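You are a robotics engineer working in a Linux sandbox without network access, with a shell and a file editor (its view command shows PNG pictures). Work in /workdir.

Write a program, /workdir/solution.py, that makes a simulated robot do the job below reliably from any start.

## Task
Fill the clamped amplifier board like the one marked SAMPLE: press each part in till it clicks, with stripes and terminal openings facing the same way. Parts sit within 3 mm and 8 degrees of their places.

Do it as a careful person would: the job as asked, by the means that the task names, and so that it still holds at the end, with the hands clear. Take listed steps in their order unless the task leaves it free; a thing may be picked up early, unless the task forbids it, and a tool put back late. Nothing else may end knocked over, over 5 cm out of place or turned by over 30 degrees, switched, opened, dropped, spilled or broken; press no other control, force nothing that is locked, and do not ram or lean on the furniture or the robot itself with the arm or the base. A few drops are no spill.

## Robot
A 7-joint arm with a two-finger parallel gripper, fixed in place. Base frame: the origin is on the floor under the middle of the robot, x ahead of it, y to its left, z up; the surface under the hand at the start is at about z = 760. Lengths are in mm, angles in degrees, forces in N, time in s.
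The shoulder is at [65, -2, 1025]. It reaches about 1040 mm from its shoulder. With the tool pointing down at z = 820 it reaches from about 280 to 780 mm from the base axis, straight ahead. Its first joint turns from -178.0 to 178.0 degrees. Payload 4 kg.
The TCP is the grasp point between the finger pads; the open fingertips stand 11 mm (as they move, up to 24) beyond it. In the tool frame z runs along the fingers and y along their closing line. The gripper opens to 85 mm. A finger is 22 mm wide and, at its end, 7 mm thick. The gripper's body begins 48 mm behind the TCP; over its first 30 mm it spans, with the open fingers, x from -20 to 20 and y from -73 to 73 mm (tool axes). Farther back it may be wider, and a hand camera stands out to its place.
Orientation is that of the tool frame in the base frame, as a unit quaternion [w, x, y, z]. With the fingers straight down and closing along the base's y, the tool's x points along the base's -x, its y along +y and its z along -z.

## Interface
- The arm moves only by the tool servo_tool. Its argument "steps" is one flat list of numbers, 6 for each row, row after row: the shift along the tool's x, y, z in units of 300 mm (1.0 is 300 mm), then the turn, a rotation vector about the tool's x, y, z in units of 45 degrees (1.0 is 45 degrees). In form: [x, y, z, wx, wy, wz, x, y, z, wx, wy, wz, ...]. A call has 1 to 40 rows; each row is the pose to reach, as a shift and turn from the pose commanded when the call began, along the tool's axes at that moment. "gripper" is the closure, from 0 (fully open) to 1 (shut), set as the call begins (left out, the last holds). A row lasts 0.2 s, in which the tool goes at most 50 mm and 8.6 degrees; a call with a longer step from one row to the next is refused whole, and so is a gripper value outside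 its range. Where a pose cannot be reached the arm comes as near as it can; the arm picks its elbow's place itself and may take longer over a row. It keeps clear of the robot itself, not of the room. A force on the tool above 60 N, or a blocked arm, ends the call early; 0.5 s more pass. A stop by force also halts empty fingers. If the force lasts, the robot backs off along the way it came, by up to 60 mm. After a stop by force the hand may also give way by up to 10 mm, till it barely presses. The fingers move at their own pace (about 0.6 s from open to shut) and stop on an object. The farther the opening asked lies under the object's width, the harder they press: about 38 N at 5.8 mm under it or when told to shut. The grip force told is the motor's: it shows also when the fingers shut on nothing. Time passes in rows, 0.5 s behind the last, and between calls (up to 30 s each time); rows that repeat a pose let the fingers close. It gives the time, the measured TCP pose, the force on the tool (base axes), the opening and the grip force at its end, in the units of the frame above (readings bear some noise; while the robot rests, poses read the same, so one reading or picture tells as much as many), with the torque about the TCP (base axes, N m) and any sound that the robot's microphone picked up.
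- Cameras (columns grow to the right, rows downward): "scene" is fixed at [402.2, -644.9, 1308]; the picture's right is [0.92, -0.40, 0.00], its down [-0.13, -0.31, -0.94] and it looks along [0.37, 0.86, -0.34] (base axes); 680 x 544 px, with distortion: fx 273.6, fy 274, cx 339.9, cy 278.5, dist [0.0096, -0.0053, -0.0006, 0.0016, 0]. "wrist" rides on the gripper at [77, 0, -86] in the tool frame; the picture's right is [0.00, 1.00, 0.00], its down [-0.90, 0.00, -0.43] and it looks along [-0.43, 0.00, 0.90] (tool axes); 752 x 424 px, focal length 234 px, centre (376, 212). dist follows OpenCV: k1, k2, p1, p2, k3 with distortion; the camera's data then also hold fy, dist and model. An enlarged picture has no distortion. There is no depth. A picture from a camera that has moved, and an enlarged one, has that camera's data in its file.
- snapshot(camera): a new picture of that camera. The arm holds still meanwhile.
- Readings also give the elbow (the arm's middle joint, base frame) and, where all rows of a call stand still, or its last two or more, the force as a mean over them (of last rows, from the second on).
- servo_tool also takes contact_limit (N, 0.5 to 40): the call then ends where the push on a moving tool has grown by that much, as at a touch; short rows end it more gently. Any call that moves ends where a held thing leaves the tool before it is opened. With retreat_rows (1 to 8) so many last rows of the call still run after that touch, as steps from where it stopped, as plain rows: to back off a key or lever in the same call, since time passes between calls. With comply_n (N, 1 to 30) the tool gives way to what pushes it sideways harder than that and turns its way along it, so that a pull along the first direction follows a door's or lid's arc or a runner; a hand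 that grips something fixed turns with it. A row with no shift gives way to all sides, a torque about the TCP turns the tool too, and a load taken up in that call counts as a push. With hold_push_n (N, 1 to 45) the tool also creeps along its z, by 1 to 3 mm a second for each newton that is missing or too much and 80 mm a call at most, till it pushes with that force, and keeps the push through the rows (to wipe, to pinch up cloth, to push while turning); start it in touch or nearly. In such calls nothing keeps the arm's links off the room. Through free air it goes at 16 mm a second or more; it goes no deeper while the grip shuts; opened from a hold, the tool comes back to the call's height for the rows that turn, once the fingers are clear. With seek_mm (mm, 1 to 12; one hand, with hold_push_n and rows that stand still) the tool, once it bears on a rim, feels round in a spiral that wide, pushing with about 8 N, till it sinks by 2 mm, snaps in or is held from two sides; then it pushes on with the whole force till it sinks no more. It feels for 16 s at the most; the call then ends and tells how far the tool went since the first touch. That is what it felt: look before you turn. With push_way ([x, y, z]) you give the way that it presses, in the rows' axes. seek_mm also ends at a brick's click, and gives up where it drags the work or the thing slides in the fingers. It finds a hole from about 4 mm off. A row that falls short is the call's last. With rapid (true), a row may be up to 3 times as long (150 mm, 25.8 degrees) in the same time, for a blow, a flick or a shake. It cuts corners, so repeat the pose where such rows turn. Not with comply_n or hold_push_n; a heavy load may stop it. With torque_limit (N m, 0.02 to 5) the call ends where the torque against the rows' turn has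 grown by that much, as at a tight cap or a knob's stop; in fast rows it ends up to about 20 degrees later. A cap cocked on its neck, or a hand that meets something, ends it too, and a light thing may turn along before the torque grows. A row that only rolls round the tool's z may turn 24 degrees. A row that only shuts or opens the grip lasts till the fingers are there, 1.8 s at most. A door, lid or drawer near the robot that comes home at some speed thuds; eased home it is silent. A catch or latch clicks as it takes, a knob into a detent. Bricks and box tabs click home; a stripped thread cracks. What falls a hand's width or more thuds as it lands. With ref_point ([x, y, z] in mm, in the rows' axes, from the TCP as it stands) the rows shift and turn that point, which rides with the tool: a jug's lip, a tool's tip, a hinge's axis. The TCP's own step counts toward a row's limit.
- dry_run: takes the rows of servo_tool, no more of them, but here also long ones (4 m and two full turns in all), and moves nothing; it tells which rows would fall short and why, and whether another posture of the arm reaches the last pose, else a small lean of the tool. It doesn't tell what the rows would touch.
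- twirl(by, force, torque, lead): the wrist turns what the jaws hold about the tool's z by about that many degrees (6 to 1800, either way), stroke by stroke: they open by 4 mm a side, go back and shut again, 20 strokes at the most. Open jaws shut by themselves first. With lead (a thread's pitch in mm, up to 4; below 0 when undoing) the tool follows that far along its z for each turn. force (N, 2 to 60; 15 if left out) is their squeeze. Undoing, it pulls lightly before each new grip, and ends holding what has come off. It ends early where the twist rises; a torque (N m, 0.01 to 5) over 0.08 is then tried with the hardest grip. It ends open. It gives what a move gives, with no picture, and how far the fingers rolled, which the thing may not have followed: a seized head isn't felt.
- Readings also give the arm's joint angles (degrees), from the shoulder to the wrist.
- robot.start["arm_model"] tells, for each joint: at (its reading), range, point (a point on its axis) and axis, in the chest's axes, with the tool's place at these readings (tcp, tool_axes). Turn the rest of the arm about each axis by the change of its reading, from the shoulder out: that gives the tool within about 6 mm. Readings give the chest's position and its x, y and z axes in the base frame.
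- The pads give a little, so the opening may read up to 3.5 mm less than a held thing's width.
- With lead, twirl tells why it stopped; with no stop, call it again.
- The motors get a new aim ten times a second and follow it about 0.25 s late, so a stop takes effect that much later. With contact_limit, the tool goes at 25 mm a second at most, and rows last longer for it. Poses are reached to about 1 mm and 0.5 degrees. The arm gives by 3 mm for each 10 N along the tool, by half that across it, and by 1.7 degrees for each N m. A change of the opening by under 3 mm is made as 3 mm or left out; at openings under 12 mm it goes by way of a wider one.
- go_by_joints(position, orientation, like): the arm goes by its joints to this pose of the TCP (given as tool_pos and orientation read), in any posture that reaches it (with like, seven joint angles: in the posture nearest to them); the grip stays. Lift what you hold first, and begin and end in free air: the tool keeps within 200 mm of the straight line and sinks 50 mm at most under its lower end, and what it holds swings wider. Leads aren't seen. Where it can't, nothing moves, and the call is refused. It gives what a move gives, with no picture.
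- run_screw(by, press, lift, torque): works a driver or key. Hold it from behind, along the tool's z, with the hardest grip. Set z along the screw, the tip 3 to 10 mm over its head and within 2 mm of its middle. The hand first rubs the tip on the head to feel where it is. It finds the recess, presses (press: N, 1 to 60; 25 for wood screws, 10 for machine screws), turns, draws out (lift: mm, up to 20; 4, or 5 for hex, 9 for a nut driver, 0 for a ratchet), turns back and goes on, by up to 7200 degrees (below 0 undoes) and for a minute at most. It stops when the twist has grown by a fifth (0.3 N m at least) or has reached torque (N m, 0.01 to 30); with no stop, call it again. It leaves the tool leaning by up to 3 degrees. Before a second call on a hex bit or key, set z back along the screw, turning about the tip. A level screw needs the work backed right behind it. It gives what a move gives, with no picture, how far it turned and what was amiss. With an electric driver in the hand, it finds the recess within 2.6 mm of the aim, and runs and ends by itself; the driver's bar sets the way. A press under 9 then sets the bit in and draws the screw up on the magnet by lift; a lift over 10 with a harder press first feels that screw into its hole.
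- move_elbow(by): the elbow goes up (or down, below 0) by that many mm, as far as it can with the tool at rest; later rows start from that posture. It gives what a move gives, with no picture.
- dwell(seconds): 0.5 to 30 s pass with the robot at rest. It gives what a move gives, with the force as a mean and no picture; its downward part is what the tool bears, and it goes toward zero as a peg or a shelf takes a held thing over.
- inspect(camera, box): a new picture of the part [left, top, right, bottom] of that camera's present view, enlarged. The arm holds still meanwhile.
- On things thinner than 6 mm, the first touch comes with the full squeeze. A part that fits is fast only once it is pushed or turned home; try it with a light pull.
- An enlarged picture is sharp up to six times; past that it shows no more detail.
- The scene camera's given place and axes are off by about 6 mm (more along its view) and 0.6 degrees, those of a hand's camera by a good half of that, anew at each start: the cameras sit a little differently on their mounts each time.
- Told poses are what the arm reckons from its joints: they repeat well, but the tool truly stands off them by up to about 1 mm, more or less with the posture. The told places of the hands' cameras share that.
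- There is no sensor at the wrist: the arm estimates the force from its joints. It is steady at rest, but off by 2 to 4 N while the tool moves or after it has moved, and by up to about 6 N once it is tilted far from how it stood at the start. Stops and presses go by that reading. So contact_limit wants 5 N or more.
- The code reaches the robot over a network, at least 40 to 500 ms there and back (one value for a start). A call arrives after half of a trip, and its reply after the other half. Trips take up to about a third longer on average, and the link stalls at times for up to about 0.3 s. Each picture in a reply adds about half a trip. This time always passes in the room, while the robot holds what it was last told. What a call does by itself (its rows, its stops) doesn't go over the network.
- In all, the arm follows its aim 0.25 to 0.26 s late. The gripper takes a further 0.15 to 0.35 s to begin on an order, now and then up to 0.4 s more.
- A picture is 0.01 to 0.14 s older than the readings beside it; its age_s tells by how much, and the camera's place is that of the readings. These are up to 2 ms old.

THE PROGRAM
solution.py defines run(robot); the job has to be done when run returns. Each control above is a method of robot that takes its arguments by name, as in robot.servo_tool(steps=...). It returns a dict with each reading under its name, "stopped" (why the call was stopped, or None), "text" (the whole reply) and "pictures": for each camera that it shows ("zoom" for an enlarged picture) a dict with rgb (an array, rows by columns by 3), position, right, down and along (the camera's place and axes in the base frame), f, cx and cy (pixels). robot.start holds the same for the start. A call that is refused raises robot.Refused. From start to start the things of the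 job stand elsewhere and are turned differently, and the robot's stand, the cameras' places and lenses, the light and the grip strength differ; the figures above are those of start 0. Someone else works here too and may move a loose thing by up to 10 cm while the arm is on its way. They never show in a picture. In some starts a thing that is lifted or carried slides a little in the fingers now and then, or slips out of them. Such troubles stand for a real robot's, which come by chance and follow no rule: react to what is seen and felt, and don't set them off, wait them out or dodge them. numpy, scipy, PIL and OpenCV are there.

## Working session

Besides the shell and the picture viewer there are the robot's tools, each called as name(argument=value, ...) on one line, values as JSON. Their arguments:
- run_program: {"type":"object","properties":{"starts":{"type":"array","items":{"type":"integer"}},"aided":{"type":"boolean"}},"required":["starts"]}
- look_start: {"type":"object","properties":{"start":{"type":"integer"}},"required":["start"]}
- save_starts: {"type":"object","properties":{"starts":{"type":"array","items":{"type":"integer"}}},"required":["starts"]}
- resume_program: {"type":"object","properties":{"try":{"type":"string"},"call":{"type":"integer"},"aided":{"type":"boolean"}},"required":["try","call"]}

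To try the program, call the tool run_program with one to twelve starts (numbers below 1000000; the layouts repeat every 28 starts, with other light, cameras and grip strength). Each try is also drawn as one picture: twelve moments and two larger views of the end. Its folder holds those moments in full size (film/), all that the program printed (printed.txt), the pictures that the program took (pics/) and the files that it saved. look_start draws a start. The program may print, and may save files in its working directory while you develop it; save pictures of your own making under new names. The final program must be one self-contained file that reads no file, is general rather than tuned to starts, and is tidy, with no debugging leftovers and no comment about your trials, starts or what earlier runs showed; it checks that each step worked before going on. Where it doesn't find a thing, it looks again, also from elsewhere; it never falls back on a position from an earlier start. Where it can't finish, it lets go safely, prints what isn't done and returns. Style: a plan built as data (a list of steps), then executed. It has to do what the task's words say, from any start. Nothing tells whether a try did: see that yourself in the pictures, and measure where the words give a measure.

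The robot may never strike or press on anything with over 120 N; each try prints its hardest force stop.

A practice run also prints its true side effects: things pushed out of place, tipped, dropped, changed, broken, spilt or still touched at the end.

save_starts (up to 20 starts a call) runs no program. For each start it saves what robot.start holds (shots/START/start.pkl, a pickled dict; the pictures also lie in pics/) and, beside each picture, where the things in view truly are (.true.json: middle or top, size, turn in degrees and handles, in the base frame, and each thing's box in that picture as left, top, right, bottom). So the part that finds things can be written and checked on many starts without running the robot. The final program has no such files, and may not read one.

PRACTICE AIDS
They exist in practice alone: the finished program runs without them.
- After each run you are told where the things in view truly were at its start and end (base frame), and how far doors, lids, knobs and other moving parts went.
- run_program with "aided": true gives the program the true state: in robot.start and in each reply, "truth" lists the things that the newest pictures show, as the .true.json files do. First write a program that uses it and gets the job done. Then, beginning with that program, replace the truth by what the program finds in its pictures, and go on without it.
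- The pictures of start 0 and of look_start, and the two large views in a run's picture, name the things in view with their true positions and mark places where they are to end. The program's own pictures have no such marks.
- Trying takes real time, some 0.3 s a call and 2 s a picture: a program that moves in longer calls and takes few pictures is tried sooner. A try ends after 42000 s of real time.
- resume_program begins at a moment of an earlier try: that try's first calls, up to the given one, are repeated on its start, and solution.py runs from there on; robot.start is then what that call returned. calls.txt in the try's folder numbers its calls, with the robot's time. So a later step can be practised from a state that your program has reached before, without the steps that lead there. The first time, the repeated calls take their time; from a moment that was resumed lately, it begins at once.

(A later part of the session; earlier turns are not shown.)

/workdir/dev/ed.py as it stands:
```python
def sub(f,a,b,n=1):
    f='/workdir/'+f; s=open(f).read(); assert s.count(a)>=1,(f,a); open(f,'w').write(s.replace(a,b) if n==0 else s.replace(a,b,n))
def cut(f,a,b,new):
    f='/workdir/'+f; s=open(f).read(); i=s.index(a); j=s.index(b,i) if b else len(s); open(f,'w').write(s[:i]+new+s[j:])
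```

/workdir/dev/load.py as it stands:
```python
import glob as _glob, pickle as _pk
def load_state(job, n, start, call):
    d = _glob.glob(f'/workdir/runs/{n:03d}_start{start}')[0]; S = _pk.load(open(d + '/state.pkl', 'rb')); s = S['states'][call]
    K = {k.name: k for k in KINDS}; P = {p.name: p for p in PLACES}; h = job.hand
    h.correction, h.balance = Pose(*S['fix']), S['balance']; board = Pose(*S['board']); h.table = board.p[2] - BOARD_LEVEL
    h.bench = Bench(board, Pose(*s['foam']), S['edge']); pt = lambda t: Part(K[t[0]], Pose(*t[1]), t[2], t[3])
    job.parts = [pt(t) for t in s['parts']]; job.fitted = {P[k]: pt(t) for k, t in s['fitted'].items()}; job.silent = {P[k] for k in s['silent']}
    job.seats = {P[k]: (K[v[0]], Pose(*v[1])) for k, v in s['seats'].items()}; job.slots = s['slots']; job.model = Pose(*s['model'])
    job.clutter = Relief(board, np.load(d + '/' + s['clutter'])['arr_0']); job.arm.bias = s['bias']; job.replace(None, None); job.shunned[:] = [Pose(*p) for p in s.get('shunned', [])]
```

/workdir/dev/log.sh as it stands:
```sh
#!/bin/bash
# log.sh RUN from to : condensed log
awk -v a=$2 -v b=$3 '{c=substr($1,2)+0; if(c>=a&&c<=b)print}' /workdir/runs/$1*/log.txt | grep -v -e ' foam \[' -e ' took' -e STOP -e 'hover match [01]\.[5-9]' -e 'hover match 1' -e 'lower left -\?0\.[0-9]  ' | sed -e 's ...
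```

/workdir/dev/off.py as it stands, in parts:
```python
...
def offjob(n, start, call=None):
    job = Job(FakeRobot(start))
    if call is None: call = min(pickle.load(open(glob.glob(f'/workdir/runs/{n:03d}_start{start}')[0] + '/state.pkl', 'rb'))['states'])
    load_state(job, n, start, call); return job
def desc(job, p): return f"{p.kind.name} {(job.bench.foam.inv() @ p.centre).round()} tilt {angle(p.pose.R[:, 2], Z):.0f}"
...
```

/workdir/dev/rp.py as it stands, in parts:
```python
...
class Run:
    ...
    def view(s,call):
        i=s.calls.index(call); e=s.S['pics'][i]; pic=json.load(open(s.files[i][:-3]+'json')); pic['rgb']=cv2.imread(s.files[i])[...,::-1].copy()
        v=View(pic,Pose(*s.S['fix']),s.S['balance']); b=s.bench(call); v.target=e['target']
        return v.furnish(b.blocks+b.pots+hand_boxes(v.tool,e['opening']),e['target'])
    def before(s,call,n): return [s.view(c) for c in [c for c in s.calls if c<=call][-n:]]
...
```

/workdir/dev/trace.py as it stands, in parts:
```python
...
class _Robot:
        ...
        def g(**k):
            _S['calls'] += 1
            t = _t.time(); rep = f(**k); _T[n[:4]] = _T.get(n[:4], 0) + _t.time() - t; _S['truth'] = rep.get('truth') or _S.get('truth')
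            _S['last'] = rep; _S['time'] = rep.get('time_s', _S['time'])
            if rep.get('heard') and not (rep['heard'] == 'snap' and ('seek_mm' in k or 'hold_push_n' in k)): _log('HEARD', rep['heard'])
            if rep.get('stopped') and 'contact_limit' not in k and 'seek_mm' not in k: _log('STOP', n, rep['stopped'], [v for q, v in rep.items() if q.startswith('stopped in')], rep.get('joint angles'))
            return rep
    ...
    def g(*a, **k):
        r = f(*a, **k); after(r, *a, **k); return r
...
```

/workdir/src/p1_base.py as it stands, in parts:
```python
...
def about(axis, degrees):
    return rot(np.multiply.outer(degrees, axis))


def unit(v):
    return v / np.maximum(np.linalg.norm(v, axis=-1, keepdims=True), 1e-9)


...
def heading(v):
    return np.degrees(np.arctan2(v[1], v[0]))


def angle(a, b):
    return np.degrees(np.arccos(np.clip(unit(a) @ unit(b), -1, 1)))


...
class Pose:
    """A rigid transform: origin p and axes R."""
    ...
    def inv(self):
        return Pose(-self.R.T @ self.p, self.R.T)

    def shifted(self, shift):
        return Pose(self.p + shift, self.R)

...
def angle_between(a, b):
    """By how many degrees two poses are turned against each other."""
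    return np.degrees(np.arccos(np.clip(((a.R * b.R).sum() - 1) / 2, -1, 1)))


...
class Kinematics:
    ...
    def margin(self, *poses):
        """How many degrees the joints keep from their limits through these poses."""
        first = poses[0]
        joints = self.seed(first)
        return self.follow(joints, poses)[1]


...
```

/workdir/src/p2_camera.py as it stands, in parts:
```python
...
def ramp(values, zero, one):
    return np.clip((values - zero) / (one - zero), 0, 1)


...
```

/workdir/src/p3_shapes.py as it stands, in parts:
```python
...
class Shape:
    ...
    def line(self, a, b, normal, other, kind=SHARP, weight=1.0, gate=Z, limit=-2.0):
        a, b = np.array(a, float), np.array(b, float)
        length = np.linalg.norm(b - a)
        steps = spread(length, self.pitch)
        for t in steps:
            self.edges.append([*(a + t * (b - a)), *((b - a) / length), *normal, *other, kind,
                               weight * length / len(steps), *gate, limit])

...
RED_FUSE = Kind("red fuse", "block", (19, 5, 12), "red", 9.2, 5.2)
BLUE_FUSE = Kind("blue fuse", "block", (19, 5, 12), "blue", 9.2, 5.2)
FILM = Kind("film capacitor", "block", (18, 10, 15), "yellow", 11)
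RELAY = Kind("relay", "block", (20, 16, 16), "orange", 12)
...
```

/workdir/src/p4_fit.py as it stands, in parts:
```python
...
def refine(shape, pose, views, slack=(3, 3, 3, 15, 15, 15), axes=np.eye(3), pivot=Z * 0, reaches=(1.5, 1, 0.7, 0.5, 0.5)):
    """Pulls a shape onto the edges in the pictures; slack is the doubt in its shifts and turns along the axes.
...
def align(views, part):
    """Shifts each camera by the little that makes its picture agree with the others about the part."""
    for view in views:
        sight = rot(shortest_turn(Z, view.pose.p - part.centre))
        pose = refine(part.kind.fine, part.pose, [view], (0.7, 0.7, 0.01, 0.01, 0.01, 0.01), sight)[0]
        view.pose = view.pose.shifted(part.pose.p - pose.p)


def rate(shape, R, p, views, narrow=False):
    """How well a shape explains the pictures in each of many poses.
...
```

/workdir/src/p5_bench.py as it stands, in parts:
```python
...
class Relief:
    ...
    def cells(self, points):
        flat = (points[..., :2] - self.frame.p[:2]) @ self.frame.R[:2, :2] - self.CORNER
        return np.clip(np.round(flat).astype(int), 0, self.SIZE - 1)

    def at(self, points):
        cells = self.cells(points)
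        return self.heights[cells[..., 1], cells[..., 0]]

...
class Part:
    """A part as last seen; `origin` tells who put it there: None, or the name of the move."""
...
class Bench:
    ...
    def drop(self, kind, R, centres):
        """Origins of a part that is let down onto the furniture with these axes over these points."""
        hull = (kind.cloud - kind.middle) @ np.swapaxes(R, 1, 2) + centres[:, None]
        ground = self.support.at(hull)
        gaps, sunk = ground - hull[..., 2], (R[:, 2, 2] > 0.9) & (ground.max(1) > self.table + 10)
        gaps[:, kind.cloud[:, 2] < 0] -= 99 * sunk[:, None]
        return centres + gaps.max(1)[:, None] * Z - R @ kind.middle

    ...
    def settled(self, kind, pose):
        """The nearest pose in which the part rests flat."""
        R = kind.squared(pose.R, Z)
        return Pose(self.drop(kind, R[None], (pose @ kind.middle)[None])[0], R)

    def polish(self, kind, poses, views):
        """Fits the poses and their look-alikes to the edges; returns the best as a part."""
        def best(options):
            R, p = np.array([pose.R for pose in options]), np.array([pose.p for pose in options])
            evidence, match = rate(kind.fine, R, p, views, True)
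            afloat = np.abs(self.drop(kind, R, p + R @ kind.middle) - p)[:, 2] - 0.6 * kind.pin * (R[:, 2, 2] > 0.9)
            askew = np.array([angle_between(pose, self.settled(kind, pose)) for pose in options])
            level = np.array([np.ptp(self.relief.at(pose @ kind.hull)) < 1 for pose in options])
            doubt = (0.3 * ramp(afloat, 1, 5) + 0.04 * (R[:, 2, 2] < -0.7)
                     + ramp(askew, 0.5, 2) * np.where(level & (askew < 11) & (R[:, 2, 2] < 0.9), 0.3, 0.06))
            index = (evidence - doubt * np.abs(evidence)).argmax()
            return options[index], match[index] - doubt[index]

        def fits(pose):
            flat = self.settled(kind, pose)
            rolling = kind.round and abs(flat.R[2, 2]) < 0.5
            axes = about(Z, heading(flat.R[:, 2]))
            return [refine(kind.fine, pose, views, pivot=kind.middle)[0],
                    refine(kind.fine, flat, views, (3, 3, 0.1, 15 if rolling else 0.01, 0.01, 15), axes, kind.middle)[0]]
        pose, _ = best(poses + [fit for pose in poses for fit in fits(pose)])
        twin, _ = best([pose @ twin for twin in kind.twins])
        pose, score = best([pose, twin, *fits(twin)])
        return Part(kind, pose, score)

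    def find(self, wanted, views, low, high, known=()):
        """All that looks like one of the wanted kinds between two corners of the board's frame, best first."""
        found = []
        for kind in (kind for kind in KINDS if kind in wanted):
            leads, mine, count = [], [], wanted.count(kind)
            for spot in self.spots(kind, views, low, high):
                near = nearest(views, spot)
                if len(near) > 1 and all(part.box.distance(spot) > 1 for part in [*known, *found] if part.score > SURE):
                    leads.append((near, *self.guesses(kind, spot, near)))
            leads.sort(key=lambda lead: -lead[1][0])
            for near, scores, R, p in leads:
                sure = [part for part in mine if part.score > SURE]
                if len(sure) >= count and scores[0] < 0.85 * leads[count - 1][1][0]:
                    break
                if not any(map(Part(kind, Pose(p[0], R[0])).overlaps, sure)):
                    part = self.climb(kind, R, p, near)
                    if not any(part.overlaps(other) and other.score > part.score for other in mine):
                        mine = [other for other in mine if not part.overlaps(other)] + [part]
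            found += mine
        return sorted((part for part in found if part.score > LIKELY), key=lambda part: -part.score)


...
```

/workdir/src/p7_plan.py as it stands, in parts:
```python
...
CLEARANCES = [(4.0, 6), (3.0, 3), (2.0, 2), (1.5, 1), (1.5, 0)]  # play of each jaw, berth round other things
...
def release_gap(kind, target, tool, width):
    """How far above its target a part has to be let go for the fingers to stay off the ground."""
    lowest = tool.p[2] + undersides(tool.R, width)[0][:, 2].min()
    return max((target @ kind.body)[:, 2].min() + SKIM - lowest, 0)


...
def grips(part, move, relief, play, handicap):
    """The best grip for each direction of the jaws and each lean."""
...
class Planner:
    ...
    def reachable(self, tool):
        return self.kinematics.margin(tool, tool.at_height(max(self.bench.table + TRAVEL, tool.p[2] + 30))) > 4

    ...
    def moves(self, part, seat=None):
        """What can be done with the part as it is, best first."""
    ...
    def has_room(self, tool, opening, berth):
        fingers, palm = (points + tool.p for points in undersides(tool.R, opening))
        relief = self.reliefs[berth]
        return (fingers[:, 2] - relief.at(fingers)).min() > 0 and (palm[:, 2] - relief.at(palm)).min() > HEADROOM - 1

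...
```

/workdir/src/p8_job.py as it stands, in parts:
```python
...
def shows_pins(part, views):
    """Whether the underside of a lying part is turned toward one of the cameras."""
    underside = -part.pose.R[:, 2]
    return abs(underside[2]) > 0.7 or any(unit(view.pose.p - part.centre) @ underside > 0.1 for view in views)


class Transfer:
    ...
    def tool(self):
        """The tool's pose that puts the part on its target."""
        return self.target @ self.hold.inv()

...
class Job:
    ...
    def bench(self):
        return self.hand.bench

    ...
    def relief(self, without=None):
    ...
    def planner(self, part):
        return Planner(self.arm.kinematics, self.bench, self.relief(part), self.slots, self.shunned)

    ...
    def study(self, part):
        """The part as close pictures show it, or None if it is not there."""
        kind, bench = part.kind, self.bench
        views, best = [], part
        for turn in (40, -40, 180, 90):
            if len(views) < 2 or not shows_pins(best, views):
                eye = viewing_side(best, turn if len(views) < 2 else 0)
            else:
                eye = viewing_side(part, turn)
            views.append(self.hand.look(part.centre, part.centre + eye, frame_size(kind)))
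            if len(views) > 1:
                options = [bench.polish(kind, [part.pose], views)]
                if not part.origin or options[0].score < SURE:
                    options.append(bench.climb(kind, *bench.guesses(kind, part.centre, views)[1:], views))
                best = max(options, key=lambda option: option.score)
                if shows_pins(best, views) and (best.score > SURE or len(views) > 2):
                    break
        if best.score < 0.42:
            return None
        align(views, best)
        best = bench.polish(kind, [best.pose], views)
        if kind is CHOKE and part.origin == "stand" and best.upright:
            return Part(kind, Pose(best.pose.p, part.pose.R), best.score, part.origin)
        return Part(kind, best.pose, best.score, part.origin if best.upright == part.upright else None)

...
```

View /tmp/g.jpg

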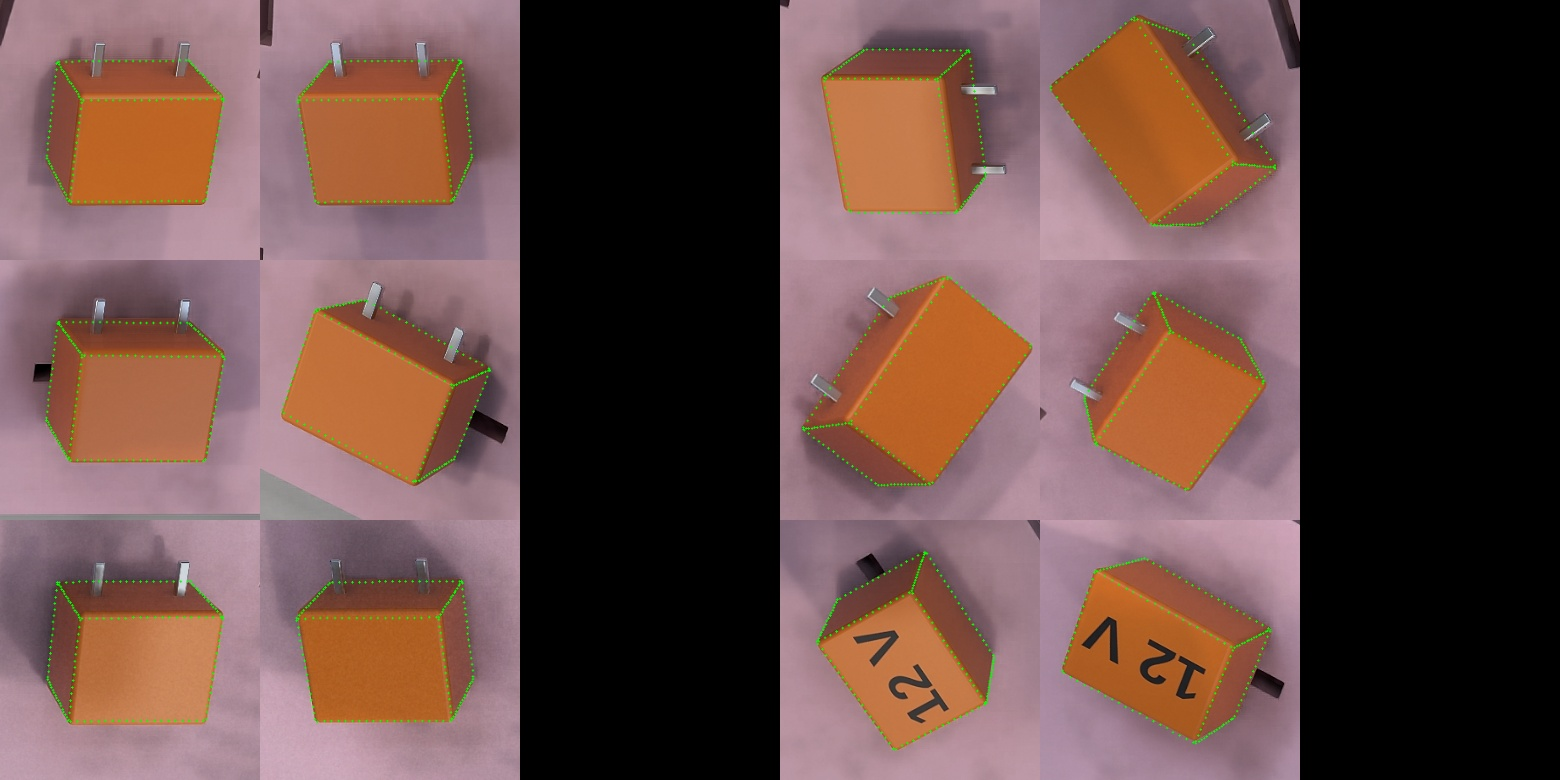

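```bash
cd /workdir && cat > /tmp/e.py <<'E'
exec(open('/workdir/dev/ed.py').read())
cut('src/p5_bench.py','    def polish(self','    def find(self','''    def polish(self, kind, poses, views):
        """Fits the poses and their look-alikes to the edges; returns the best as a part."""
        def crooked(pose):
            askew = angle_between(pose, self.settled(kind, pose))
            level = np.ptp(self.relief.at(pose @ kind.hull)) < 1 and askew < 11 and pose.R[2, 2] < 0.9
            return ramp(askew, 0.5, 2) * (0.3 if level else 0.06)

        def best(options, doubt):
            R, p = np.array([pose.R for pose in options]), np.array([pose.p for pose in options])
            evidence, match = rate(kind.fine, R, p, views, True)
            afloat = np.abs(self.drop(kind, R, p + R @ kind.middle) - p)[:, 2] - 0.6 * kind.pin * (R[:, 2, 2] > 0.9)
            doubt = doubt + 0.3 * ramp(afloat, 2, 5) + 0.04 * (R[:, 2, 2] < -0.7)
            index = (evidence - doubt * np.abs(evidence)).argmax()
            return options[index], match[index] - doubt[index]

        def fitted(starts):
            options = list(starts)
            for pose in starts:
                flat = self.settled(kind, pose)
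                slack = (3, 3, 0.1, 15 if kind.round and abs(flat.R[2, 2]) < 0.5 else 0.01, 0.01, 15)
                options += [refine(kind.fine, pose, views, pivot=kind.middle)[0],
                            refine(kind.fine, flat, views, slack, about(Z, heading(flat.R[:, 2])), kind.middle)[0]]
            return best(options, np.array([crooked(pose) for pose in options]))
        pose, _ = fitted(poses)
        twin, _ = best([pose @ twin for twin in kind.twins], 0.0)
        return Part(kind, *fitted([twin]))

''')
sub('src/p8_job.py','''    """Whether the underside of a lying part is turned toward one of the cameras."""
    underside = -part.pose.R[:, 2]
    return abs(underside[2]) > 0.7 or any(unit(view.pose.p - part.centre) @ underside > 0.1 for view in views)
''','''    """Whether a lying part's underside faces one of the cameras, or a standing one was seen from all round."""
    underside = -part.pose.R[:, 2]
    if abs(underside[2]) > 0.7:
        return len(views) > 2 or part.kind is not RELAY
    return any(unit(view.pose.p - part.centre) @ underside > 0.1 for view in views)
''')
sub('src/p8_job.py','''            if len(views) < 2 or not shows_pins(best, views):
                eye''','''            if len(views) < 2 or not (best.upright or shows_pins(best, views)):
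                eye''')
sub('src/p8_job.py','''                if shows_pins(best, views) and (best''','''                if (part.origin == "stand" and best.upright or shows_pins(best, views)) and (best''')
E
python /tmp/e.py; cat > /tmp/a.py <<'E'
exec(open('/workdir/dev/rp.py').read())
for st,call in ((0,939),(0,1239),(0,1204),(17,642),(22,798),(0,516),(0,500),(6,104)):
    r=Run(25,st); vs=r.before(call,3)
    k=min(c for c in r.S['states'] if c>=call); 
    ps=[Pose(*p[1]) for p in r.S['states'][k]['parts'] if p[0]=='relay']
    t=vs[-1].target; pose=min(ps,key=lambda p:np.linalg.norm(p.p-t))
    vs=[v for v in vs if np.linalg.norm(v.target-t)<1]; b=r.bench(r.calls[max(i for i,c in enumerate(r.calls) if c<=call)])
    p=b.polish(RELAY,[pose],vs); s=p.score; align(vs,p); p=b.polish(RELAY,[p.pose],vs)
    print(st,call,(b.foam.inv()@p.centre).round(1),angle(p.pose.R[:,2],Z).round(),round(s,2),round(p.score,2))
E
timeout 300 python /tmp/a.py; for s in 0 17 22 6; do echo "== $s"; dev/log.sh 025_start$s 0 99999 | grep -i -e fuse | cut -c1-120; done
```

```text
0 939 [-14.7  -4.    7.9] 90.0 0.75 0.89
0 1239 [11.3  1.4  7.9] 90.0 0.66 0.86
0 1204 [75.5 60.9  6.1] 91.0 0.78 0.79
17 642 [-16.1   0.6   7.9] 90.0 0.78 0.88
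22 798 [-22.8   0.5   8. ] 90.0 0.7 0.81
0 516 [74.3 61.5  6.7] 1.0 0.99 0.99
0 500 [13.1 -5.1  8. ] 90.0 0.67 0.67
6 104 [23.3 10.2  7.9] 90.0 0.72 0.86
== 0
[1059] blue fuse at [67.4 -121.7 -11.6] t90 s0.86 m0.2 0 E [0.8 1.5 -0.9] y0 t90
[1059] PLAN lay blue fuse lean 0 w 19.0 m0.73
[1074] blue fuse at [23.6 39.5 2.5] t90 s0.72 m0.6 1 E [0.9 2.2 0.2] y0 t90
[1074] PLAN stand blue fuse lean 64 w 19.0 m-0.02
[1091] blue fuse at [75.3 62.3 4. ] t3 s0.72 m2.4 3 E [0.6 0.7 -2.4] y0 t0
[1091] PLAN insert blue fuse lean 3 w 5.0 m0.74
[1101] INS blue fuse 16 off [0.3 -0.9 -1. ]
[1109] red fuse at [-38.8 -130.2 -11.6] t90 s0.82 m0.0 0 E [0.5 0.6 -0.9] y0 t90
[1109] PLAN lay red fuse lean 0 w 19.0 m0.73
[1124] red fuse at [23.9 39.5 2.5] t90 s0.81 m0.5 1 E [0.7 2. 0.2] y1 t90
[1124] PLAN stand red fuse lean 64 w 19.0 m-0.02
[1141] red fuse at [76.4 62.4 6. ] t0 s0.99 m1.9 2 E [1. 1.2 -0.3] y-1 t0
[1141] PLAN insert red fuse lean 0 w 5.0 m0.73
[1151] INS red fuse 17 off [-1.6 0.2 1.6]
== 17
[62] blue fuse at [-95.3 -24.1 4.8] t3 s0.67 m0.4 180 E [0.3 -0.5 -1.2] y1 t0
[697] red fuse at [-139.3 -124.2 -11.5] t90 s0.85 m0.2 1 E [0.1 0.2 -0.4] y1 t90
[697] TROUBLE there is no room to take the red fuse J [20. 34. -14. 99. 28. 55. 55.]
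[704] red fuse at [-139.4 -124. -11.6] t90 s0.85 m0.0 0 E [0.1 0.2 -0.4] y1 t90
[704] TROUBLE there is no room to take the red fuse J [21. 34. -14. 99. 27. 55. 55.]
== 22
[66] blue fuse at [218.5 72.4 -11.5] t90 s0.90 m0.5 0 E [0.5 0.5 0.2] y0 t90
[1176] blue fuse at [220.7 68.7 -11.5] t90 s0.89 m0.1 1 E [0.5 0.6 0.2] y1 t90
[1176] TROUBLE there is no room to take the blue fuse J [-2. 69. -19. 27. 17. 55. 96.]
[1183] blue fuse at [220.6 69.7 -11.5] t90 s0.89 m0.0 0 E [0.5 0.6 0.2] y1 t90
[1183] PLAN lay blue fuse lean 30 w 19.0 m0.14
[1198] blue fuse at [-48. -44.1 2.4] t90 s0.79 m0.1 0 E [0.2 1. 1.1] y1 t90
[1198] PLAN stand blue fuse lean 64 w 19.0 m-0.03
[1215] blue fuse at [74.4 61.3 4.8] t4 s0.73 m1.4 4 E [0.2 0.5 -0.5] y-1 t0
[1215] PLAN insert blue fuse lean 3 w 5.0 m0.73
[1225] INS blue fuse 15 off [0.4 -0.4 -0.3]
[1234] red fuse at [123.3 99.8 -11.5] t90 s0.86 m0.3 0 E [-0.2 -0.6 0.2] y-1 t90
[1234] TROUBLE there is no room to take the red fuse J [18. 53. 5. 59. -17. 42. -139.]
[1241] red fuse at [121.1 101.8 -11.5] t90 s0.86 m0.0 0 E [-0.2 -0.6 0.2] y-1 t90
[1241] TROUBLE there is no room to take the red fuse J [16. 62. -2. 38. -12. 72. -115.]
== 6
[77] red fuse at [-257. 136.6 -4.5] t90 s0.46 m0.5 177
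[81] red fuse at [228.1 32.2 -11.5] t90 s0.83 m0.4 1 E [-0.7 -0.2 -0.7] y1 t90
[906] blue fuse at [154.5 -20.9 -11.5] t90 s0.85 m0.2 0 E [-0.2 -1. -0.7] y-0 t90
[906] PLAN lay blue fuse lean 0 w 19.0 m0.73
[921] blue fuse at [23. 8.4 2.5] t90 s0.73 m1.1 2 E [-0.1 -0.2 0.3] y1 t90
[921] PLAN stand blue fuse lean 64 w 19.0 m-0.02
[939] blue fuse at [74.6 63.1 5.7] t3 s0.80 m1.8 3 E [-0. -0.8 -0.5] y0 t0
[939] PLAN insert blue fuse lean 2 w 5.0 m0.73
[954] blue fuse at [74.4 69.8 2.3] t90 s0.87 m7.8 179 E [-0.6 -1.3 0.1] y-0 t90
[960] blue fuse at [73.4 68.2 2.5] t90 s0.78 m1.9 180 E [-1.2 -1.2 0.3] y-1 t90
[960] PLAN lay blue fuse lean 0 w 19.0 m0.73
[976] blue fuse at [23.3 8.7 2.4] t90 s0.75 m1.0 1 E [-1.2 0.2 0.2] y-0 t90
[976] PLAN stand blue fuse lean 64 w 19.0 m-0.03
[992] NOT FOUND blue fuse at [23.9 8.8 2.4] t90 s1.00 
[1028] red fuse at [226.1 31.9 -11.5] t90 s0.79 m0.1 0 E [-0.5 -0.2 -0.7] y1 t90
[1028] TROUBLE there is no room to take the red fuse J [8. 65. 0. 32. 0. 83. 36.]
[1035] red fuse at [226.2 33.2 -11.4] t90 s0.82 m0.1 1 E [-0.6 -0.2 -0.7] y1 t90
[1035] TROUBLE there is no room to take the red fuse J [7. 65. -1. 32. 1. 82. 36.]
[1237] blue fuse at [-20.6 41.8 2.5] t90 s0.76 m0.8 3 E [0.3 -0.3 0.3] y-1 t90
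[1237] PLAN lay blue fuse lean 0 w 19.0 m0.74
[1253] blue fuse at [-13.5 -1. 2.5] t90 s0.81 m1.8 1 E [0.6 -1.4 0.2] y-0 t90
[1253] PLAN stand blue fuse lean 60 w 19.0 m-0.08
[1268] blue fuse at [-95.7 -23.4 5. ] t3 s0.79 m1.1 3 E [-0.2 -0.7 -1.2] y-0 t0
[1268] PLAN insert blue fuse lean 3 w 5.0 m0.74
[1279] INS blue fuse 18 off [0.3 -0.6 1.7]
[1287] red fuse at [221.4 50. -11.5] t90 s0.80 m0.2 1 E [-0.4 -0.2 -0.7] y-0 t90
[1287] TROUBLE there is no room to take the red fuse J [3. 66. -18. 31. 16. 83. 33.]
[1294] red fuse at [219.7 50.1 -11.5] t90 s0.83 m0.1 1 E [-0.5 -0.1 -0.7] y1 t90
[1294] TROUBLE there is no room to take the red fuse J [3. 66. -18. 31. 17. 83. 32.]
```

```bash
cd /workdir && cat > /tmp/e.py <<'E'
exec(open('/workdir/dev/ed.py').read())
sub('src/p5_bench.py','''    def polish(self, kind, poses, views):
        """Fits the poses and their look-alikes to the edges; returns the best as a part."""
        def crooked(pose):
            askew = angle_between(pose, self.settled(kind, pose))
            level = np.ptp(self.relief.at(pose @ kind.hull)) < 1 and askew < 11 and pose.R[2, 2] < 0.9
            return ramp(askew, 0.5, 2) * (0.3 if level else 0.06)
''','''    def polish(self, kind, poses, views, loose=False):
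        """Fits the poses and their look-alikes to the edges; returns the best as a part.

        On level ground a part rests flat, unless it stands and is not known to be loose.
        """
        def crooked(pose):
            flat = self.settled(kind, pose)
            askew = angle_between(pose, flat) + abs(pose.p[2] - flat.p[2])
            level = np.ptp(self.relief.at(pose @ kind.hull)) < 1 and askew < 12 and (loose or pose.R[2, 2] < 0.9)
            return ramp(askew, 0.5, 2) * (0.4 if level else 0.06)
''')
sub('src/p8_job.py','bench.polish(kind, [part.pose], views)]','bench.polish(kind, [part.pose], views, bool(part.origin))]')
sub('src/p8_job.py','best = bench.polish(kind, [best.pose], views)','best = bench.polish(kind, [best.pose], views, bool(part.origin))')
E
python /tmp/e.py; cat > /tmp/a.py <<'E'
exec(open('/workdir/dev/off.py').read())
for st,call,kind in ((17,697,RED_FUSE),(22,1234,RED_FUSE),(22,1176,BLUE_FUSE),(6,1028,RED_FUSE),(0,974,FILM)):
    job=offjob(25,st,call); 
    part=min((p for p in job.parts if p.kind is kind),key=job.awkwardness); pl=job.planner(part)
    print(st,desc(job,part),'base',part.centre.round(),'r',np.hypot(*part.centre[:2]).round(),'slots',[(tuple((job.bench.foam.inv()@m)[:2].round()),round(l,1)) for m,l in job.slots if l>13.5])
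    for move in pl.moves(part):
        for c in CLEARANCES:
            G=grips(part,move,pl.reliefs[c[1]],c[0],0)
            print('  ',move.name,c,len(G),[(round(angle(g.tool.R[:,2],-Z)),round(g.merit,2),pl.reachable(g.tool)) for g in sorted(G,key=lambda g:-g.merit)[:5]])
E
timeout 500 python /tmp/a.py 2>&1 | sed 's/np.float64//g; s/np.True_/T/g; s/np.False_/F/g'
```

```text
17 red fuse [-139. -124.  -12.] tilt 90 base [413. 178. 763.] r 449.0 slots [(((-93.0), (-67.0)), (15.0)), (((-46.0), (-66.0)), (15.2)), (((1.0), (18.0)), (14.0)), (((75.0), (62.0)), (27.2))]
   stand (4.0, 6) 2 [(64, (-0.02), T), (60, (-0.08), T)]
   stand (3.0, 3) 2 [(64, (-0.02), T), (60, (-0.08), T)]
   stand (2.0, 2) 2 [(64, (-0.02), T), (60, (-0.08), T)]
   stand (1.5, 1) 2 [(64, (-0.02), T), (60, (-0.08), T)]
   stand (1.5, 0) 2 [(64, (-0.02), T), (60, (-0.08), T)]
   lay (4.0, 6) 40 [(0, (0.73), T), (0, (0.73), T), (0, (0.4), T), (0, (0.4), T), (0, (0.39), T)]
   lay (3.0, 3) 40 [(0, (0.73), T), (0, (0.73), T), (0, (0.4), T), (0, (0.4), T), (0, (0.39), T)]
   lay (2.0, 2) 40 [(0, (0.73), T), (0, (0.73), T), (0, (0.4), T), (0, (0.4), T), (0, (0.39), T)]
   lay (1.5, 1) 40 [(0, (0.73), T), (0, (0.73), T), (0, (0.4), T), (0, (0.4), T), (0, (0.39), T)]
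   lay (1.5, 0) 40 [(0, (0.73), T), (0, (0.73), T), (0, (0.4), T), (0, (0.4), T), (0, (0.39), T)]
22 red fuse [123. 100. -11.] tilt 90 base [790. 190. 763.] r 812.0 slots [(((-47.0), (-66.0)), (15.2)), (((95.0), (-24.0)), (14.2)), (((1.0), (17.0)), (14.5)), (((76.0), (61.0)), (27.8)), (((-93.0), (-67.0)), (15.5)), (((-95.0), (-23.0)), (15.8))]
   stand (4.0, 6) 0 []
   stand (3.0, 3) 0 []
   stand (2.0, 2) 0 []
   stand (1.5, 1) 0 []
   stand (1.5, 0) 0 []
   lay (4.0, 6) 2 [(30, (0.11), T), (30, (0.11), T)]
   lay (3.0, 3) 5 [(15, (0.35), T), (15, (0.35), T), (30, (0.13), T), (30, (0.13), T), (45, (-0.01), T)]
   lay (2.0, 2) 5 [(15, (0.35), T), (15, (0.35), T), (30, (0.13), T), (30, (0.13), T), (45, (0.01), T)]
   lay (1.5, 1) 7 [(15, (0.35), T), (15, (0.35), T), (0, (0.29), False), (0, (0.29), False), (30, (0.14), T)]
   lay (1.5, 0) 11 [(0, (0.73), False), (0, (0.73), False), (15, (0.35), T), (15, (0.35), T), (0, (0.29), False)]
22 blue fuse [221.  69. -11.] tilt 90 base [840. 100. 763.] r 846.0 slots [(((-47.0), (-66.0)), (15.2)), (((95.0), (-24.0)), (14.5)), (((1.0), (18.0)), (14.0)), (((76.0), (61.0)), (27.2)), (((-96.0), (-65.0)), (15.5)), (((-95.0), (-23.0)), (15.8))]
   stand (4.0, 6) 2 [(64, (-0.02), T), (60, (-0.07), T)]
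   stand (3.0, 3) 2 [(64, (-0.02), T), (60, (-0.07), T)]
   stand (2.0, 2) 2 [(64, (-0.02), T), (60, (-0.07), T)]
   stand (1.5, 1) 2 [(64, (-0.02), T), (60, (-0.07), T)]
   stand (1.5, 0) 2 [(64, (-0.02), T), (60, (-0.07), T)]
   lay (4.0, 6) 34 [(0, (0.73), False), (0, (0.73), False), (0, (0.38), False), (0, (0.38), False), (15, (0.35), False)]
   lay (3.0, 3) 36 [(0, (0.73), False), (0, (0.73), False), (0, (0.38), False), (0, (0.38), False), (15, (0.35), False)]
   lay (2.0, 2) 36 [(0, (0.73), False), (0, (0.73), False), (0, (0.38), False), (0, (0.38), False), (15, (0.35), False)]
   lay (1.5, 1) 36 [(0, (0.73), False), (0, (0.73), False), (0, (0.38), False), (0, (0.38), False), (15, (0.35), False)]
   lay (1.5, 0) 36 [(0, (0.73), False), (0, (0.73), False), (0, (0.38), False), (0, (0.38), False), (15, (0.35), False)]
6 red fuse [226.  32. -11.] tilt 90 base [745. 132. 762.] r 756.0 slots [(((-96.0), (-65.0)), (15.0)), (((-49.0), (-65.0)), (15.0)), (((47.0), (-24.0)), (15.5)), (((-95.0), (-23.0)), (15.5)), (((-1.0), (18.0)), (14.0)), (((95.0), (-23.0)), (14.0)), (((74.0), (63.0)), (27.2))]
   stand (4.0, 6) 0 []
   stand (3.0, 3) 0 []
   stand (2.0, 2) 0 []
   stand (1.5, 1) 0 []
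   stand (1.5, 0) 0 []
   lay (4.0, 6) 0 []
   lay (3.0, 3) 0 []
   lay (2.0, 2) 0 []
   lay (1.5, 1) 0 []
   lay (1.5, 0) 0 []
0 film capacitor [-60.  98.  -9.] tilt 90 base [626. 282. 765.] r 686.0 slots [(((49.0), (-25.0)), (15.8)), (((95.0), (-25.0)), (14.5)), (((1.0), (17.0)), (14.2)), (((76.0), (60.0)), (27.8)), (((-93.0), (-67.0)), (15.2)), (((-46.0), (-67.0)), (15.2)), (((-93.0), (-25.0)), (15.8))]
   stand (4.0, 6) 0 []
   stand (3.0, 3) 0 []
   stand (2.0, 2) 0 []
   stand (1.5, 1) 0 []
   stand (1.5, 0) 0 []
   lay (4.0, 6) 0 []
   lay (3.0, 3) 0 []
   lay (2.0, 2) 0 []
   lay (1.5, 1) 0 []
   lay (1.5, 0) 0 []
```

```bash
cd /workdir && cat > /tmp/a.py <<'E'
exec(open('/workdir/dev/off.py').read())
ims=[]
for st,call,kind in ((17,697,RED_FUSE),(22,1234,RED_FUSE),(6,1028,RED_FUSE),(0,974,FILM)):
    job=offjob(25,st,call); 
    part=min((p for p in job.parts if p.kind is kind),key=job.awkwardness); pl=job.planner(part); b=job.bench
    H=pl.reliefs[0].heights-b.table; im=cv2.applyColorMap(np.clip(H*4,0,255).astype('u1'),cv2.COLORMAP_TURBO)
    c=pl.reliefs[0].cells(part.pose@kind.points)
    im[c[:,1],c[:,0]]=255
    for m,l in job.slots:
        u,v=pl.reliefs[0].cells(m); cv2.line(im,(int(u-l/2),int(v)),(int(u+l/2),int(v)),(0,0,0),2)
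    ims.append(im[220:700,520:1100][::-1])
    print(st,desc(job,part),'foam',b.foam.p.round(),heading(b.foam.R[:,0]).round())
    if kind is FILM: continue
    mv=pl.moves(part)[-1]
    for tg in list(mv.targets(pl))[:11:2]:
        laid=Part(kind,tg,origin='lay'); m2=pl.moves(laid)[0]; G=grips(laid,m2,pl.reliefs[6],4,0); s=''
        for g in G:
            hold=g.tool.inv()@laid.pose
            s+=f' g(reach {pl.reachable(g.tool)})'
            for t in m2.targets(pl):
                tool=t@hold.inv(); gap=release_gap(kind,t,tool,g.width); s+=f' [gap {gap:.1f} room {int(pl.has_room(tool.shifted(gap*Z),g.width+8,3))} marg {job.arm.kinematics.margin(tool,tool.shifted(90*Z)):.0f}]'
        print('  ',(b.foam.inv()@laid.centre).round(),s)
cv2.imwrite('/tmp/g.jpg',np.vstack([np.hstack(ims[:2]),np.hstack(ims[2:])]))
E
timeout 500 python /tmp/a.py 2>&1 | sed 's/np.float64//g; s/np.True_/T/g; s/np.False_/F/g'
```

```text
17 red fuse [-139. -124.  -12.] tilt 90 foam [599. 167. 774.] -45.0
   [-60.  44.   3.] 
   [-60.  44.   3.]  g(reach False) [gap 2.3 room 1 marg -inf] [gap 2.3 room 0 marg 12]
   [-60.  44.   3.] 
   [-60.  44.   3.] 
   [-60.  44.   3.] 
   [-60.  44.   3.] 
22 red fuse [123. 100. -11.] tilt 90 foam [632. 201. 775.] -43.0
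   [-60.  40.   2.] 
   [-60.  40.   2.] 
   [-60.  40.   2.]  g(reach False) [gap 2.3 room 1 marg -inf] [gap 2.3 room 0 marg 17] [gap 2.3 room 1 marg -1] [gap 2.3 room 1 marg -9] [gap 2.3 room 1 marg 12] [gap 2.3 room 1 marg -13] g(reach False) [gap 1.1 room 1 marg -inf] [gap 1.1 room 1 marg 20] [gap 1.1 room 1 marg 9] [gap 1.1 room 1 marg -1] [gap 1.1 room 1 marg 19] [gap 1.1 room 1 marg -5]
   [-60.  40.   2.] 
   [-60.  40.   2.] 
   [-60.  40.   2.] 
6 red fuse [226.  32. -11.] tilt 90 foam [562. 269. 774.] -45.0
   [24.  8.  3.] 
   [24.  8.  3.] 
   [24.  8.  3.]  g(reach False) [gap 2.3 room 1 marg -inf] [gap 2.3 room 1 marg 5] [gap 2.3 room 1 marg -inf] [gap 2.3 room 1 marg -6] [gap 2.3 room 1 marg 4] [gap 2.3 room 1 marg -16]
   [24.  8.  3.]  g(reach True) [gap 2.3 room 1 marg -inf] [gap 2.3 room 1 marg 5] [gap 2.3 room 1 marg -inf] [gap 2.3 room 1 marg -6] [gap 2.3 room 1 marg 4] [gap 2.3 room 1 marg -16]
   [24.  8.  3.] 
   [24.  8.  3.] 
0 film capacitor [-60.  98.  -9.] tilt 90 foam [598. 170. 774.] -45.0
```

View /tmp/g.jpg

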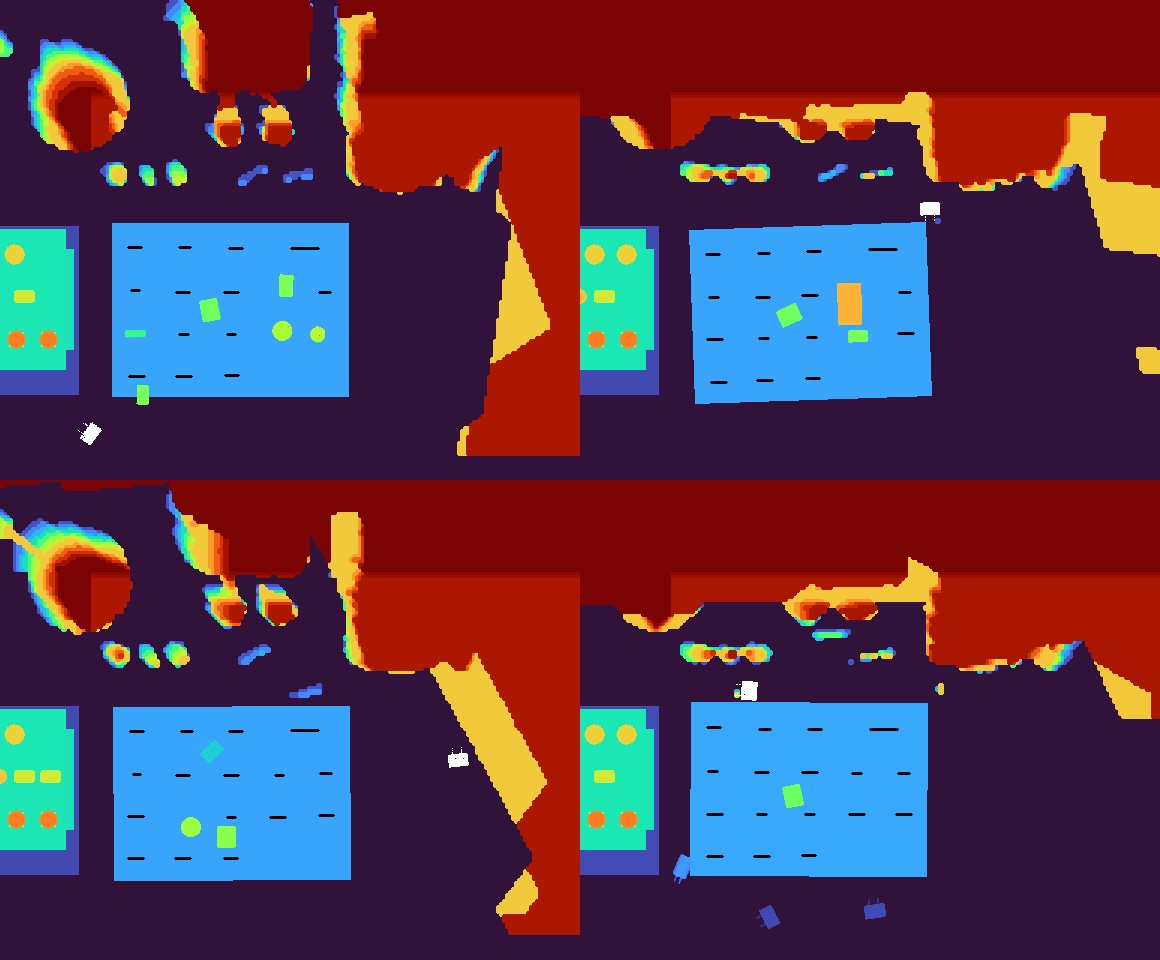

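```bash
cd /workdir && ls runs/025_start6 | head -30; cat runs/025_start6/printed.txt | tail -5 | cut -c1-600; dev/log.sh 025_start6 0 99999 | grep -n -i -e 'heat' -e found | cut -c1-140; echo; dev/log.sh 025_start0 0 99999 | grep -n -i -e 'heat' -e found | cut -c1-140
```

```text
calls.txt
clutter1022.npz
clutter537.npz
clutter81.npz
film
film.png
log.txt
pics
printed.txt
shots0.jpg
shots1.jpg
shots2.jpg
shots3.jpg
shots4.jpg
shots5.jpg
shots6.jpg
solution.py
state.pkl
fit F1: there is no room to take the red fuse
fit F1: there is no room to take the red fuse
fit K2: the relay is stuck in the foam
fit F1: there is no room to take the red fuse
END fitted 18 real s 3955 {'serv': 3029, 'snap': 4, 'insp': 253, 'move': 54} troubles 8 MB 1017 cpu 335
6:[81] found 19 missing [] low []
114:[469] heat sink at [154.3 80.8 -3.8] t90 s1.02 m0.6 0 E [-0.1 -1.7 -1. ] y-0 t90
115:[469] PLAN lay heat sink lean 15 w 46.5 m0.32
117:[484] heat sink at [22.6 15.7 9.2] t90 s0.63 m8.0 180 E [0.4 -1.9 -1. ] y-0 t90
118:[484] PLAN stand heat sink lean 60 w 40.0 m0.25
121:[501] NOT FOUND heat sink at [74. 60.8 14.5] t0 s1.00 
122:[531] found 11 missing [] low []
123:[537] heat sink at [80.4 145.4 -3.3] t90 s1.01 m0.4 1 E [-0.5 -0.5 -0.6] y-1 t90
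124:[537] PLAN lay heat sink lean 30 w 35.0 m-0.36
125:[539] TROUBLE the heat sink is no longer where it was J [38. 53. 7. 75. 25. 30. -57.]
126:[546] heat sink at [56.8 126.6 -3.6] t90 s0.93 m30.2 2 E [-0.4 -0.2 -0.8] y-0 t90
128:[552] heat sink at [56.7 126.5 -3.6] t90 s0.99 m0.0 0 E [-0.4 -0.2 -0.8] y-0 t90
129:[552] PLAN lay heat sink lean 15 w 40.0 m0.24
131:[569] heat sink at [23.2 8.2 9.2] t90 s0.70 m2.0 180 E [0.1 -1.3 -1. ] y0 t90
132:[569] PLAN stand heat sink lean 60 w 40.0 m0.24
135:[584] heat sink at [74.2 59.7 13.7] t0 s0.72 m1.6 0 E [-0.2 -1.3 -0.5] y0 t0
136:[584] PLAN insert heat sink lean 0 w 22.0 m0.63
140:[594] INS heat sink 9 off [-0.3 0.1 -0. ]
244:[992] NOT FOUND blue fuse at [23.9 8.8 2.4] t90 s1.00 
245:[1022] found 4 missing [] low []

4:[62] found 19 missing [] low []
63:[279] heat sink at [159.1 -113.8 -4.2] t90 s0.96 m0.9 0 E [0.2 0.6 -1.5] y-0 t90
64:[279] PLAN lay heat sink lean 0 w 40.0 m0.66
66:[297] heat sink at [-10.1 -2.1 9.1] t90 s0.69 m3.3 1 E [1.3 0.5 -1.2] y-0 t90
67:[297] PLAN stand heat sink lean 64 w 40.0 m0.38
70:[315] NOT FOUND heat sink at [76. 61.5 14.5] t0 s1.00 
71:[351] NOT FOUND heat sink at [182.4 138.9 10.1] t109 s0.49 
72:[357] heat sink at [75.6 34.5 10.6] t89 s0.53 m6.1 89 E [1.7 2.3 0.3] y0 t90
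73:[357] found 15 missing [] low ['heat sink at [75.6 34.5 10.6] t89 s0.53']
74:[363] heat sink at [73. 34.2 9.6] t90 s0.64 m2.8 180 E [1.6 1.9 -0.7] y0 t90
75:[363] PLAN lay heat sink lean 0 w 40.0 m0.74
77:[381] heat sink at [12. 1.6 9.2] t90 s0.68 m2.4 180 E [0.8 2.1 -1.1] y0 t90
78:[381] PLAN lay heat sink lean 0 w 40.0 m0.73
80:[398] heat sink at [-0.4 -1.6 8.8] t90 s0.68 m2.7 1 E [1.5 0.2 -1.5] y0 t90
81:[398] PLAN stand heat sink lean 64 w 40.0 m0.37
84:[414] heat sink at [73.7 60.4 12.8] t1 s0.69 m2.9 2 E [0.3 0.9 -1.5] y0 t0
85:[414] PLAN insert heat sink lean 1 w 22.0 m0.62
89:[425] INS heat sink 5 off [0.1 -0.2 -0.3]
```

```bash
cd /workdir && awk '{c=substr($1,2)+0; if(c>=484&&c<=502)print}' runs/025_start6/log.txt | cut -c1-200; awk '{c=substr($1,2)+0; if(c>=569&&c<=584)print}' runs/025_start6/log.txt | cut -c1-200;  awk '{c=substr($1,2)+0; if(c>=297&&c<=316)print}' runs/025_start0/log.txt | cut -c1-200; awk '{c=substr($1,2)+0; if(c>=398&&c<=414)print}' runs/025_start0/log.txt | cut -c1-200; sed -n 486,502p runs/025_start6/calls.txt; grep -h -e 'NOT FOUND' -e HEARD runs/025*/log.txt | cut -c1-100
```

```text
[484 1154s] study heat sink at [22.6 15.7  9.2] tilt 90 score 0.63 moved 8.0 180 ERR [ 0.4 -1.9 -1. ] yaw -0 tilt 90
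[484 1154s] PLAN stand heat sink lean 60 w 40.0 open 48.0 merit 0.25
[486 1162s]   hover match 0.82 shift [ 0.6  0.3 -0. ] J [  80.   69.   49.   85.   22.   45. -112.]
[487 1166s]   lower left 0.2  Fz -2.4 
[488 1167s]   took 40.0 F [-3.4, 0.8, -2.5]
[491 1174s]   in hand match shift [0.2 0.  0.2] turn -0.0  ERR [1.1 0.3 2.5] yaw -0 tilt 0
[493 1179s]   lower left 3.1 touch Fz 0.9 
[501 1193s] study NOT FOUND heat sink at [74.  60.8 14.5] tilt 0 score 1.00 
[569 1326s] study heat sink at [23.2  8.2  9.2] tilt 90 score 0.70 moved 2.0 180 ERR [ 0.1 -1.3 -1. ] yaw 0 tilt 90
[569 1326s] PLAN stand heat sink lean 60 w 40.0 open 48.0 merit 0.24
[571 1331s]   hover match 0.88 shift [0.6 0.3 0. ] J [  86.   67.   53.  103.   35.   22. -119.]
[572 1335s]   lower left -0.1  Fz -0.5 
[573 1337s]   took 40.0 F [-3.0, 0.9, -1.2]
[576 1344s]   in hand match shift [0.4 0.  0.4] turn -0.0  ERR [ 0.8 -0.8  2.2] yaw 1 tilt 1
[578 1348s]   lower left -1.0  Fz -0.2 
[584 1358s] study heat sink at [74.2 59.7 13.7] tilt 0 score 0.72 moved 1.6 0 ERR [-0.2 -1.3 -0.5] yaw 0 tilt 0
[584 1358s] PLAN insert heat sink lean 0 w 22.0 open 30.0 merit 0.63
[297 778s] study heat sink at [-10.1  -2.1   9.1] tilt 90 score 0.69 moved 3.3 1 ERR [ 1.3  0.5 -1.2] yaw -0 tilt 90
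[297 778s] PLAN stand heat sink lean 64 w 40.0 open 48.0 merit 0.38
[299 786s]   hover match 0.88 shift [0.7 0.3 0. ] J [  80.   67.   48.  108.   55.   26. -143.]
[300 790s]   lower left -0.4  Fz 2.4 
[301 792s]   took 40.0 F [0.6, 1.6, 2.3]
[304 799s]   in hand match shift [0.4 0.  0.3] turn -0.0  ERR [-1.2  0.2  3.3] yaw 1 tilt 1
[306 804s]   lower left 2.6 touch Fz -0.4 
[315 826s] study NOT FOUND heat sink at [76.  61.5 14.5] tilt 0 score 1.00 
[398 1020s] study heat sink at [-0.4 -1.6  8.8] tilt 90 score 0.68 moved 2.7 1 ERR [ 1.5  0.2 -1.5] yaw 0 tilt 90
[398 1020s] PLAN stand heat sink lean 64 w 40.0 open 48.0 merit 0.37
[400 1025s]   hover match 0.90 shift [ 1.1 -0.1  0. ] J [  64.   58.   24.  106.   78.   45. -156.]
[401 1030s]   lower left 0.3  Fz 1.7 
[402 1032s]   took 40.0 F [0.3, 0.5, 1.7]
[405 1039s]   in hand match shift [0.2 0.  0.2] turn -0.0  ERR [-1.4  0.7  4.1] yaw 1 tilt 0
[407 1044s]   lower left -1.2  Fz -0.5 
[414 1061s] study heat sink at [73.7 60.4 12.8] tilt 1 score 0.69 moved 2.9 2 ERR [ 0.3  0.9 -1.5] yaw 0 tilt 0
[414 1061s] PLAN insert heat sink lean 1 w 22.0 open 30.0 merit 0.62
486 1161.6 s inspect
487 1165.5 s servo_tool
488 1167.2 s servo_tool
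489 1168.3 s servo_tool
490 1174.3 s servo_tool
491 1174.4 s inspect
492 1175.9 s servo_tool
493 1178.6 s servo_tool
494 1179.8 s servo_tool
495 1181.7 s servo_tool
496 1185.4 s servo_tool
497 1185.5 s inspect
498 1187.7 s servo_tool
499 1187.8 s inspect
500 1192.7 s servo_tool
501 1192.8 s inspect
502 1198.4 s servo_tool
[164 430s] HEARD pop
[315 826s] study NOT FOUND heat sink at [76.  61.5 14.5] tilt 0 score 1.00 
[351 903s] study NOT FOUND heat sink at [182.4 138.9  10.1] tilt 109 score 0.49 
[174 393s] study NOT FOUND large capacitor at [-11.8  -0.5  11.3] tilt 90 score 0.79 
[210 467s] study NOT FOUND large capacitor at [236.2 186.2  -1.5] tilt 90 score 0.52 
[516 1214s] HEARD snap
[531 1291s] study NOT FOUND large capacitor at [-22.1   3.2  11. ] tilt 90 score 1.00 
[747 1828s] study NOT FOUND relay at [-133.8 -102.2   -6.1] tilt 90 score 1.00 
[501 1193s] study NOT FOUND heat sink at [74.  60.8 14.5] tilt 0 score 1.00 
[992 2351s] study NOT FOUND blue fuse at [23.9  8.8  2.4] tilt 90 score 1.00 
```

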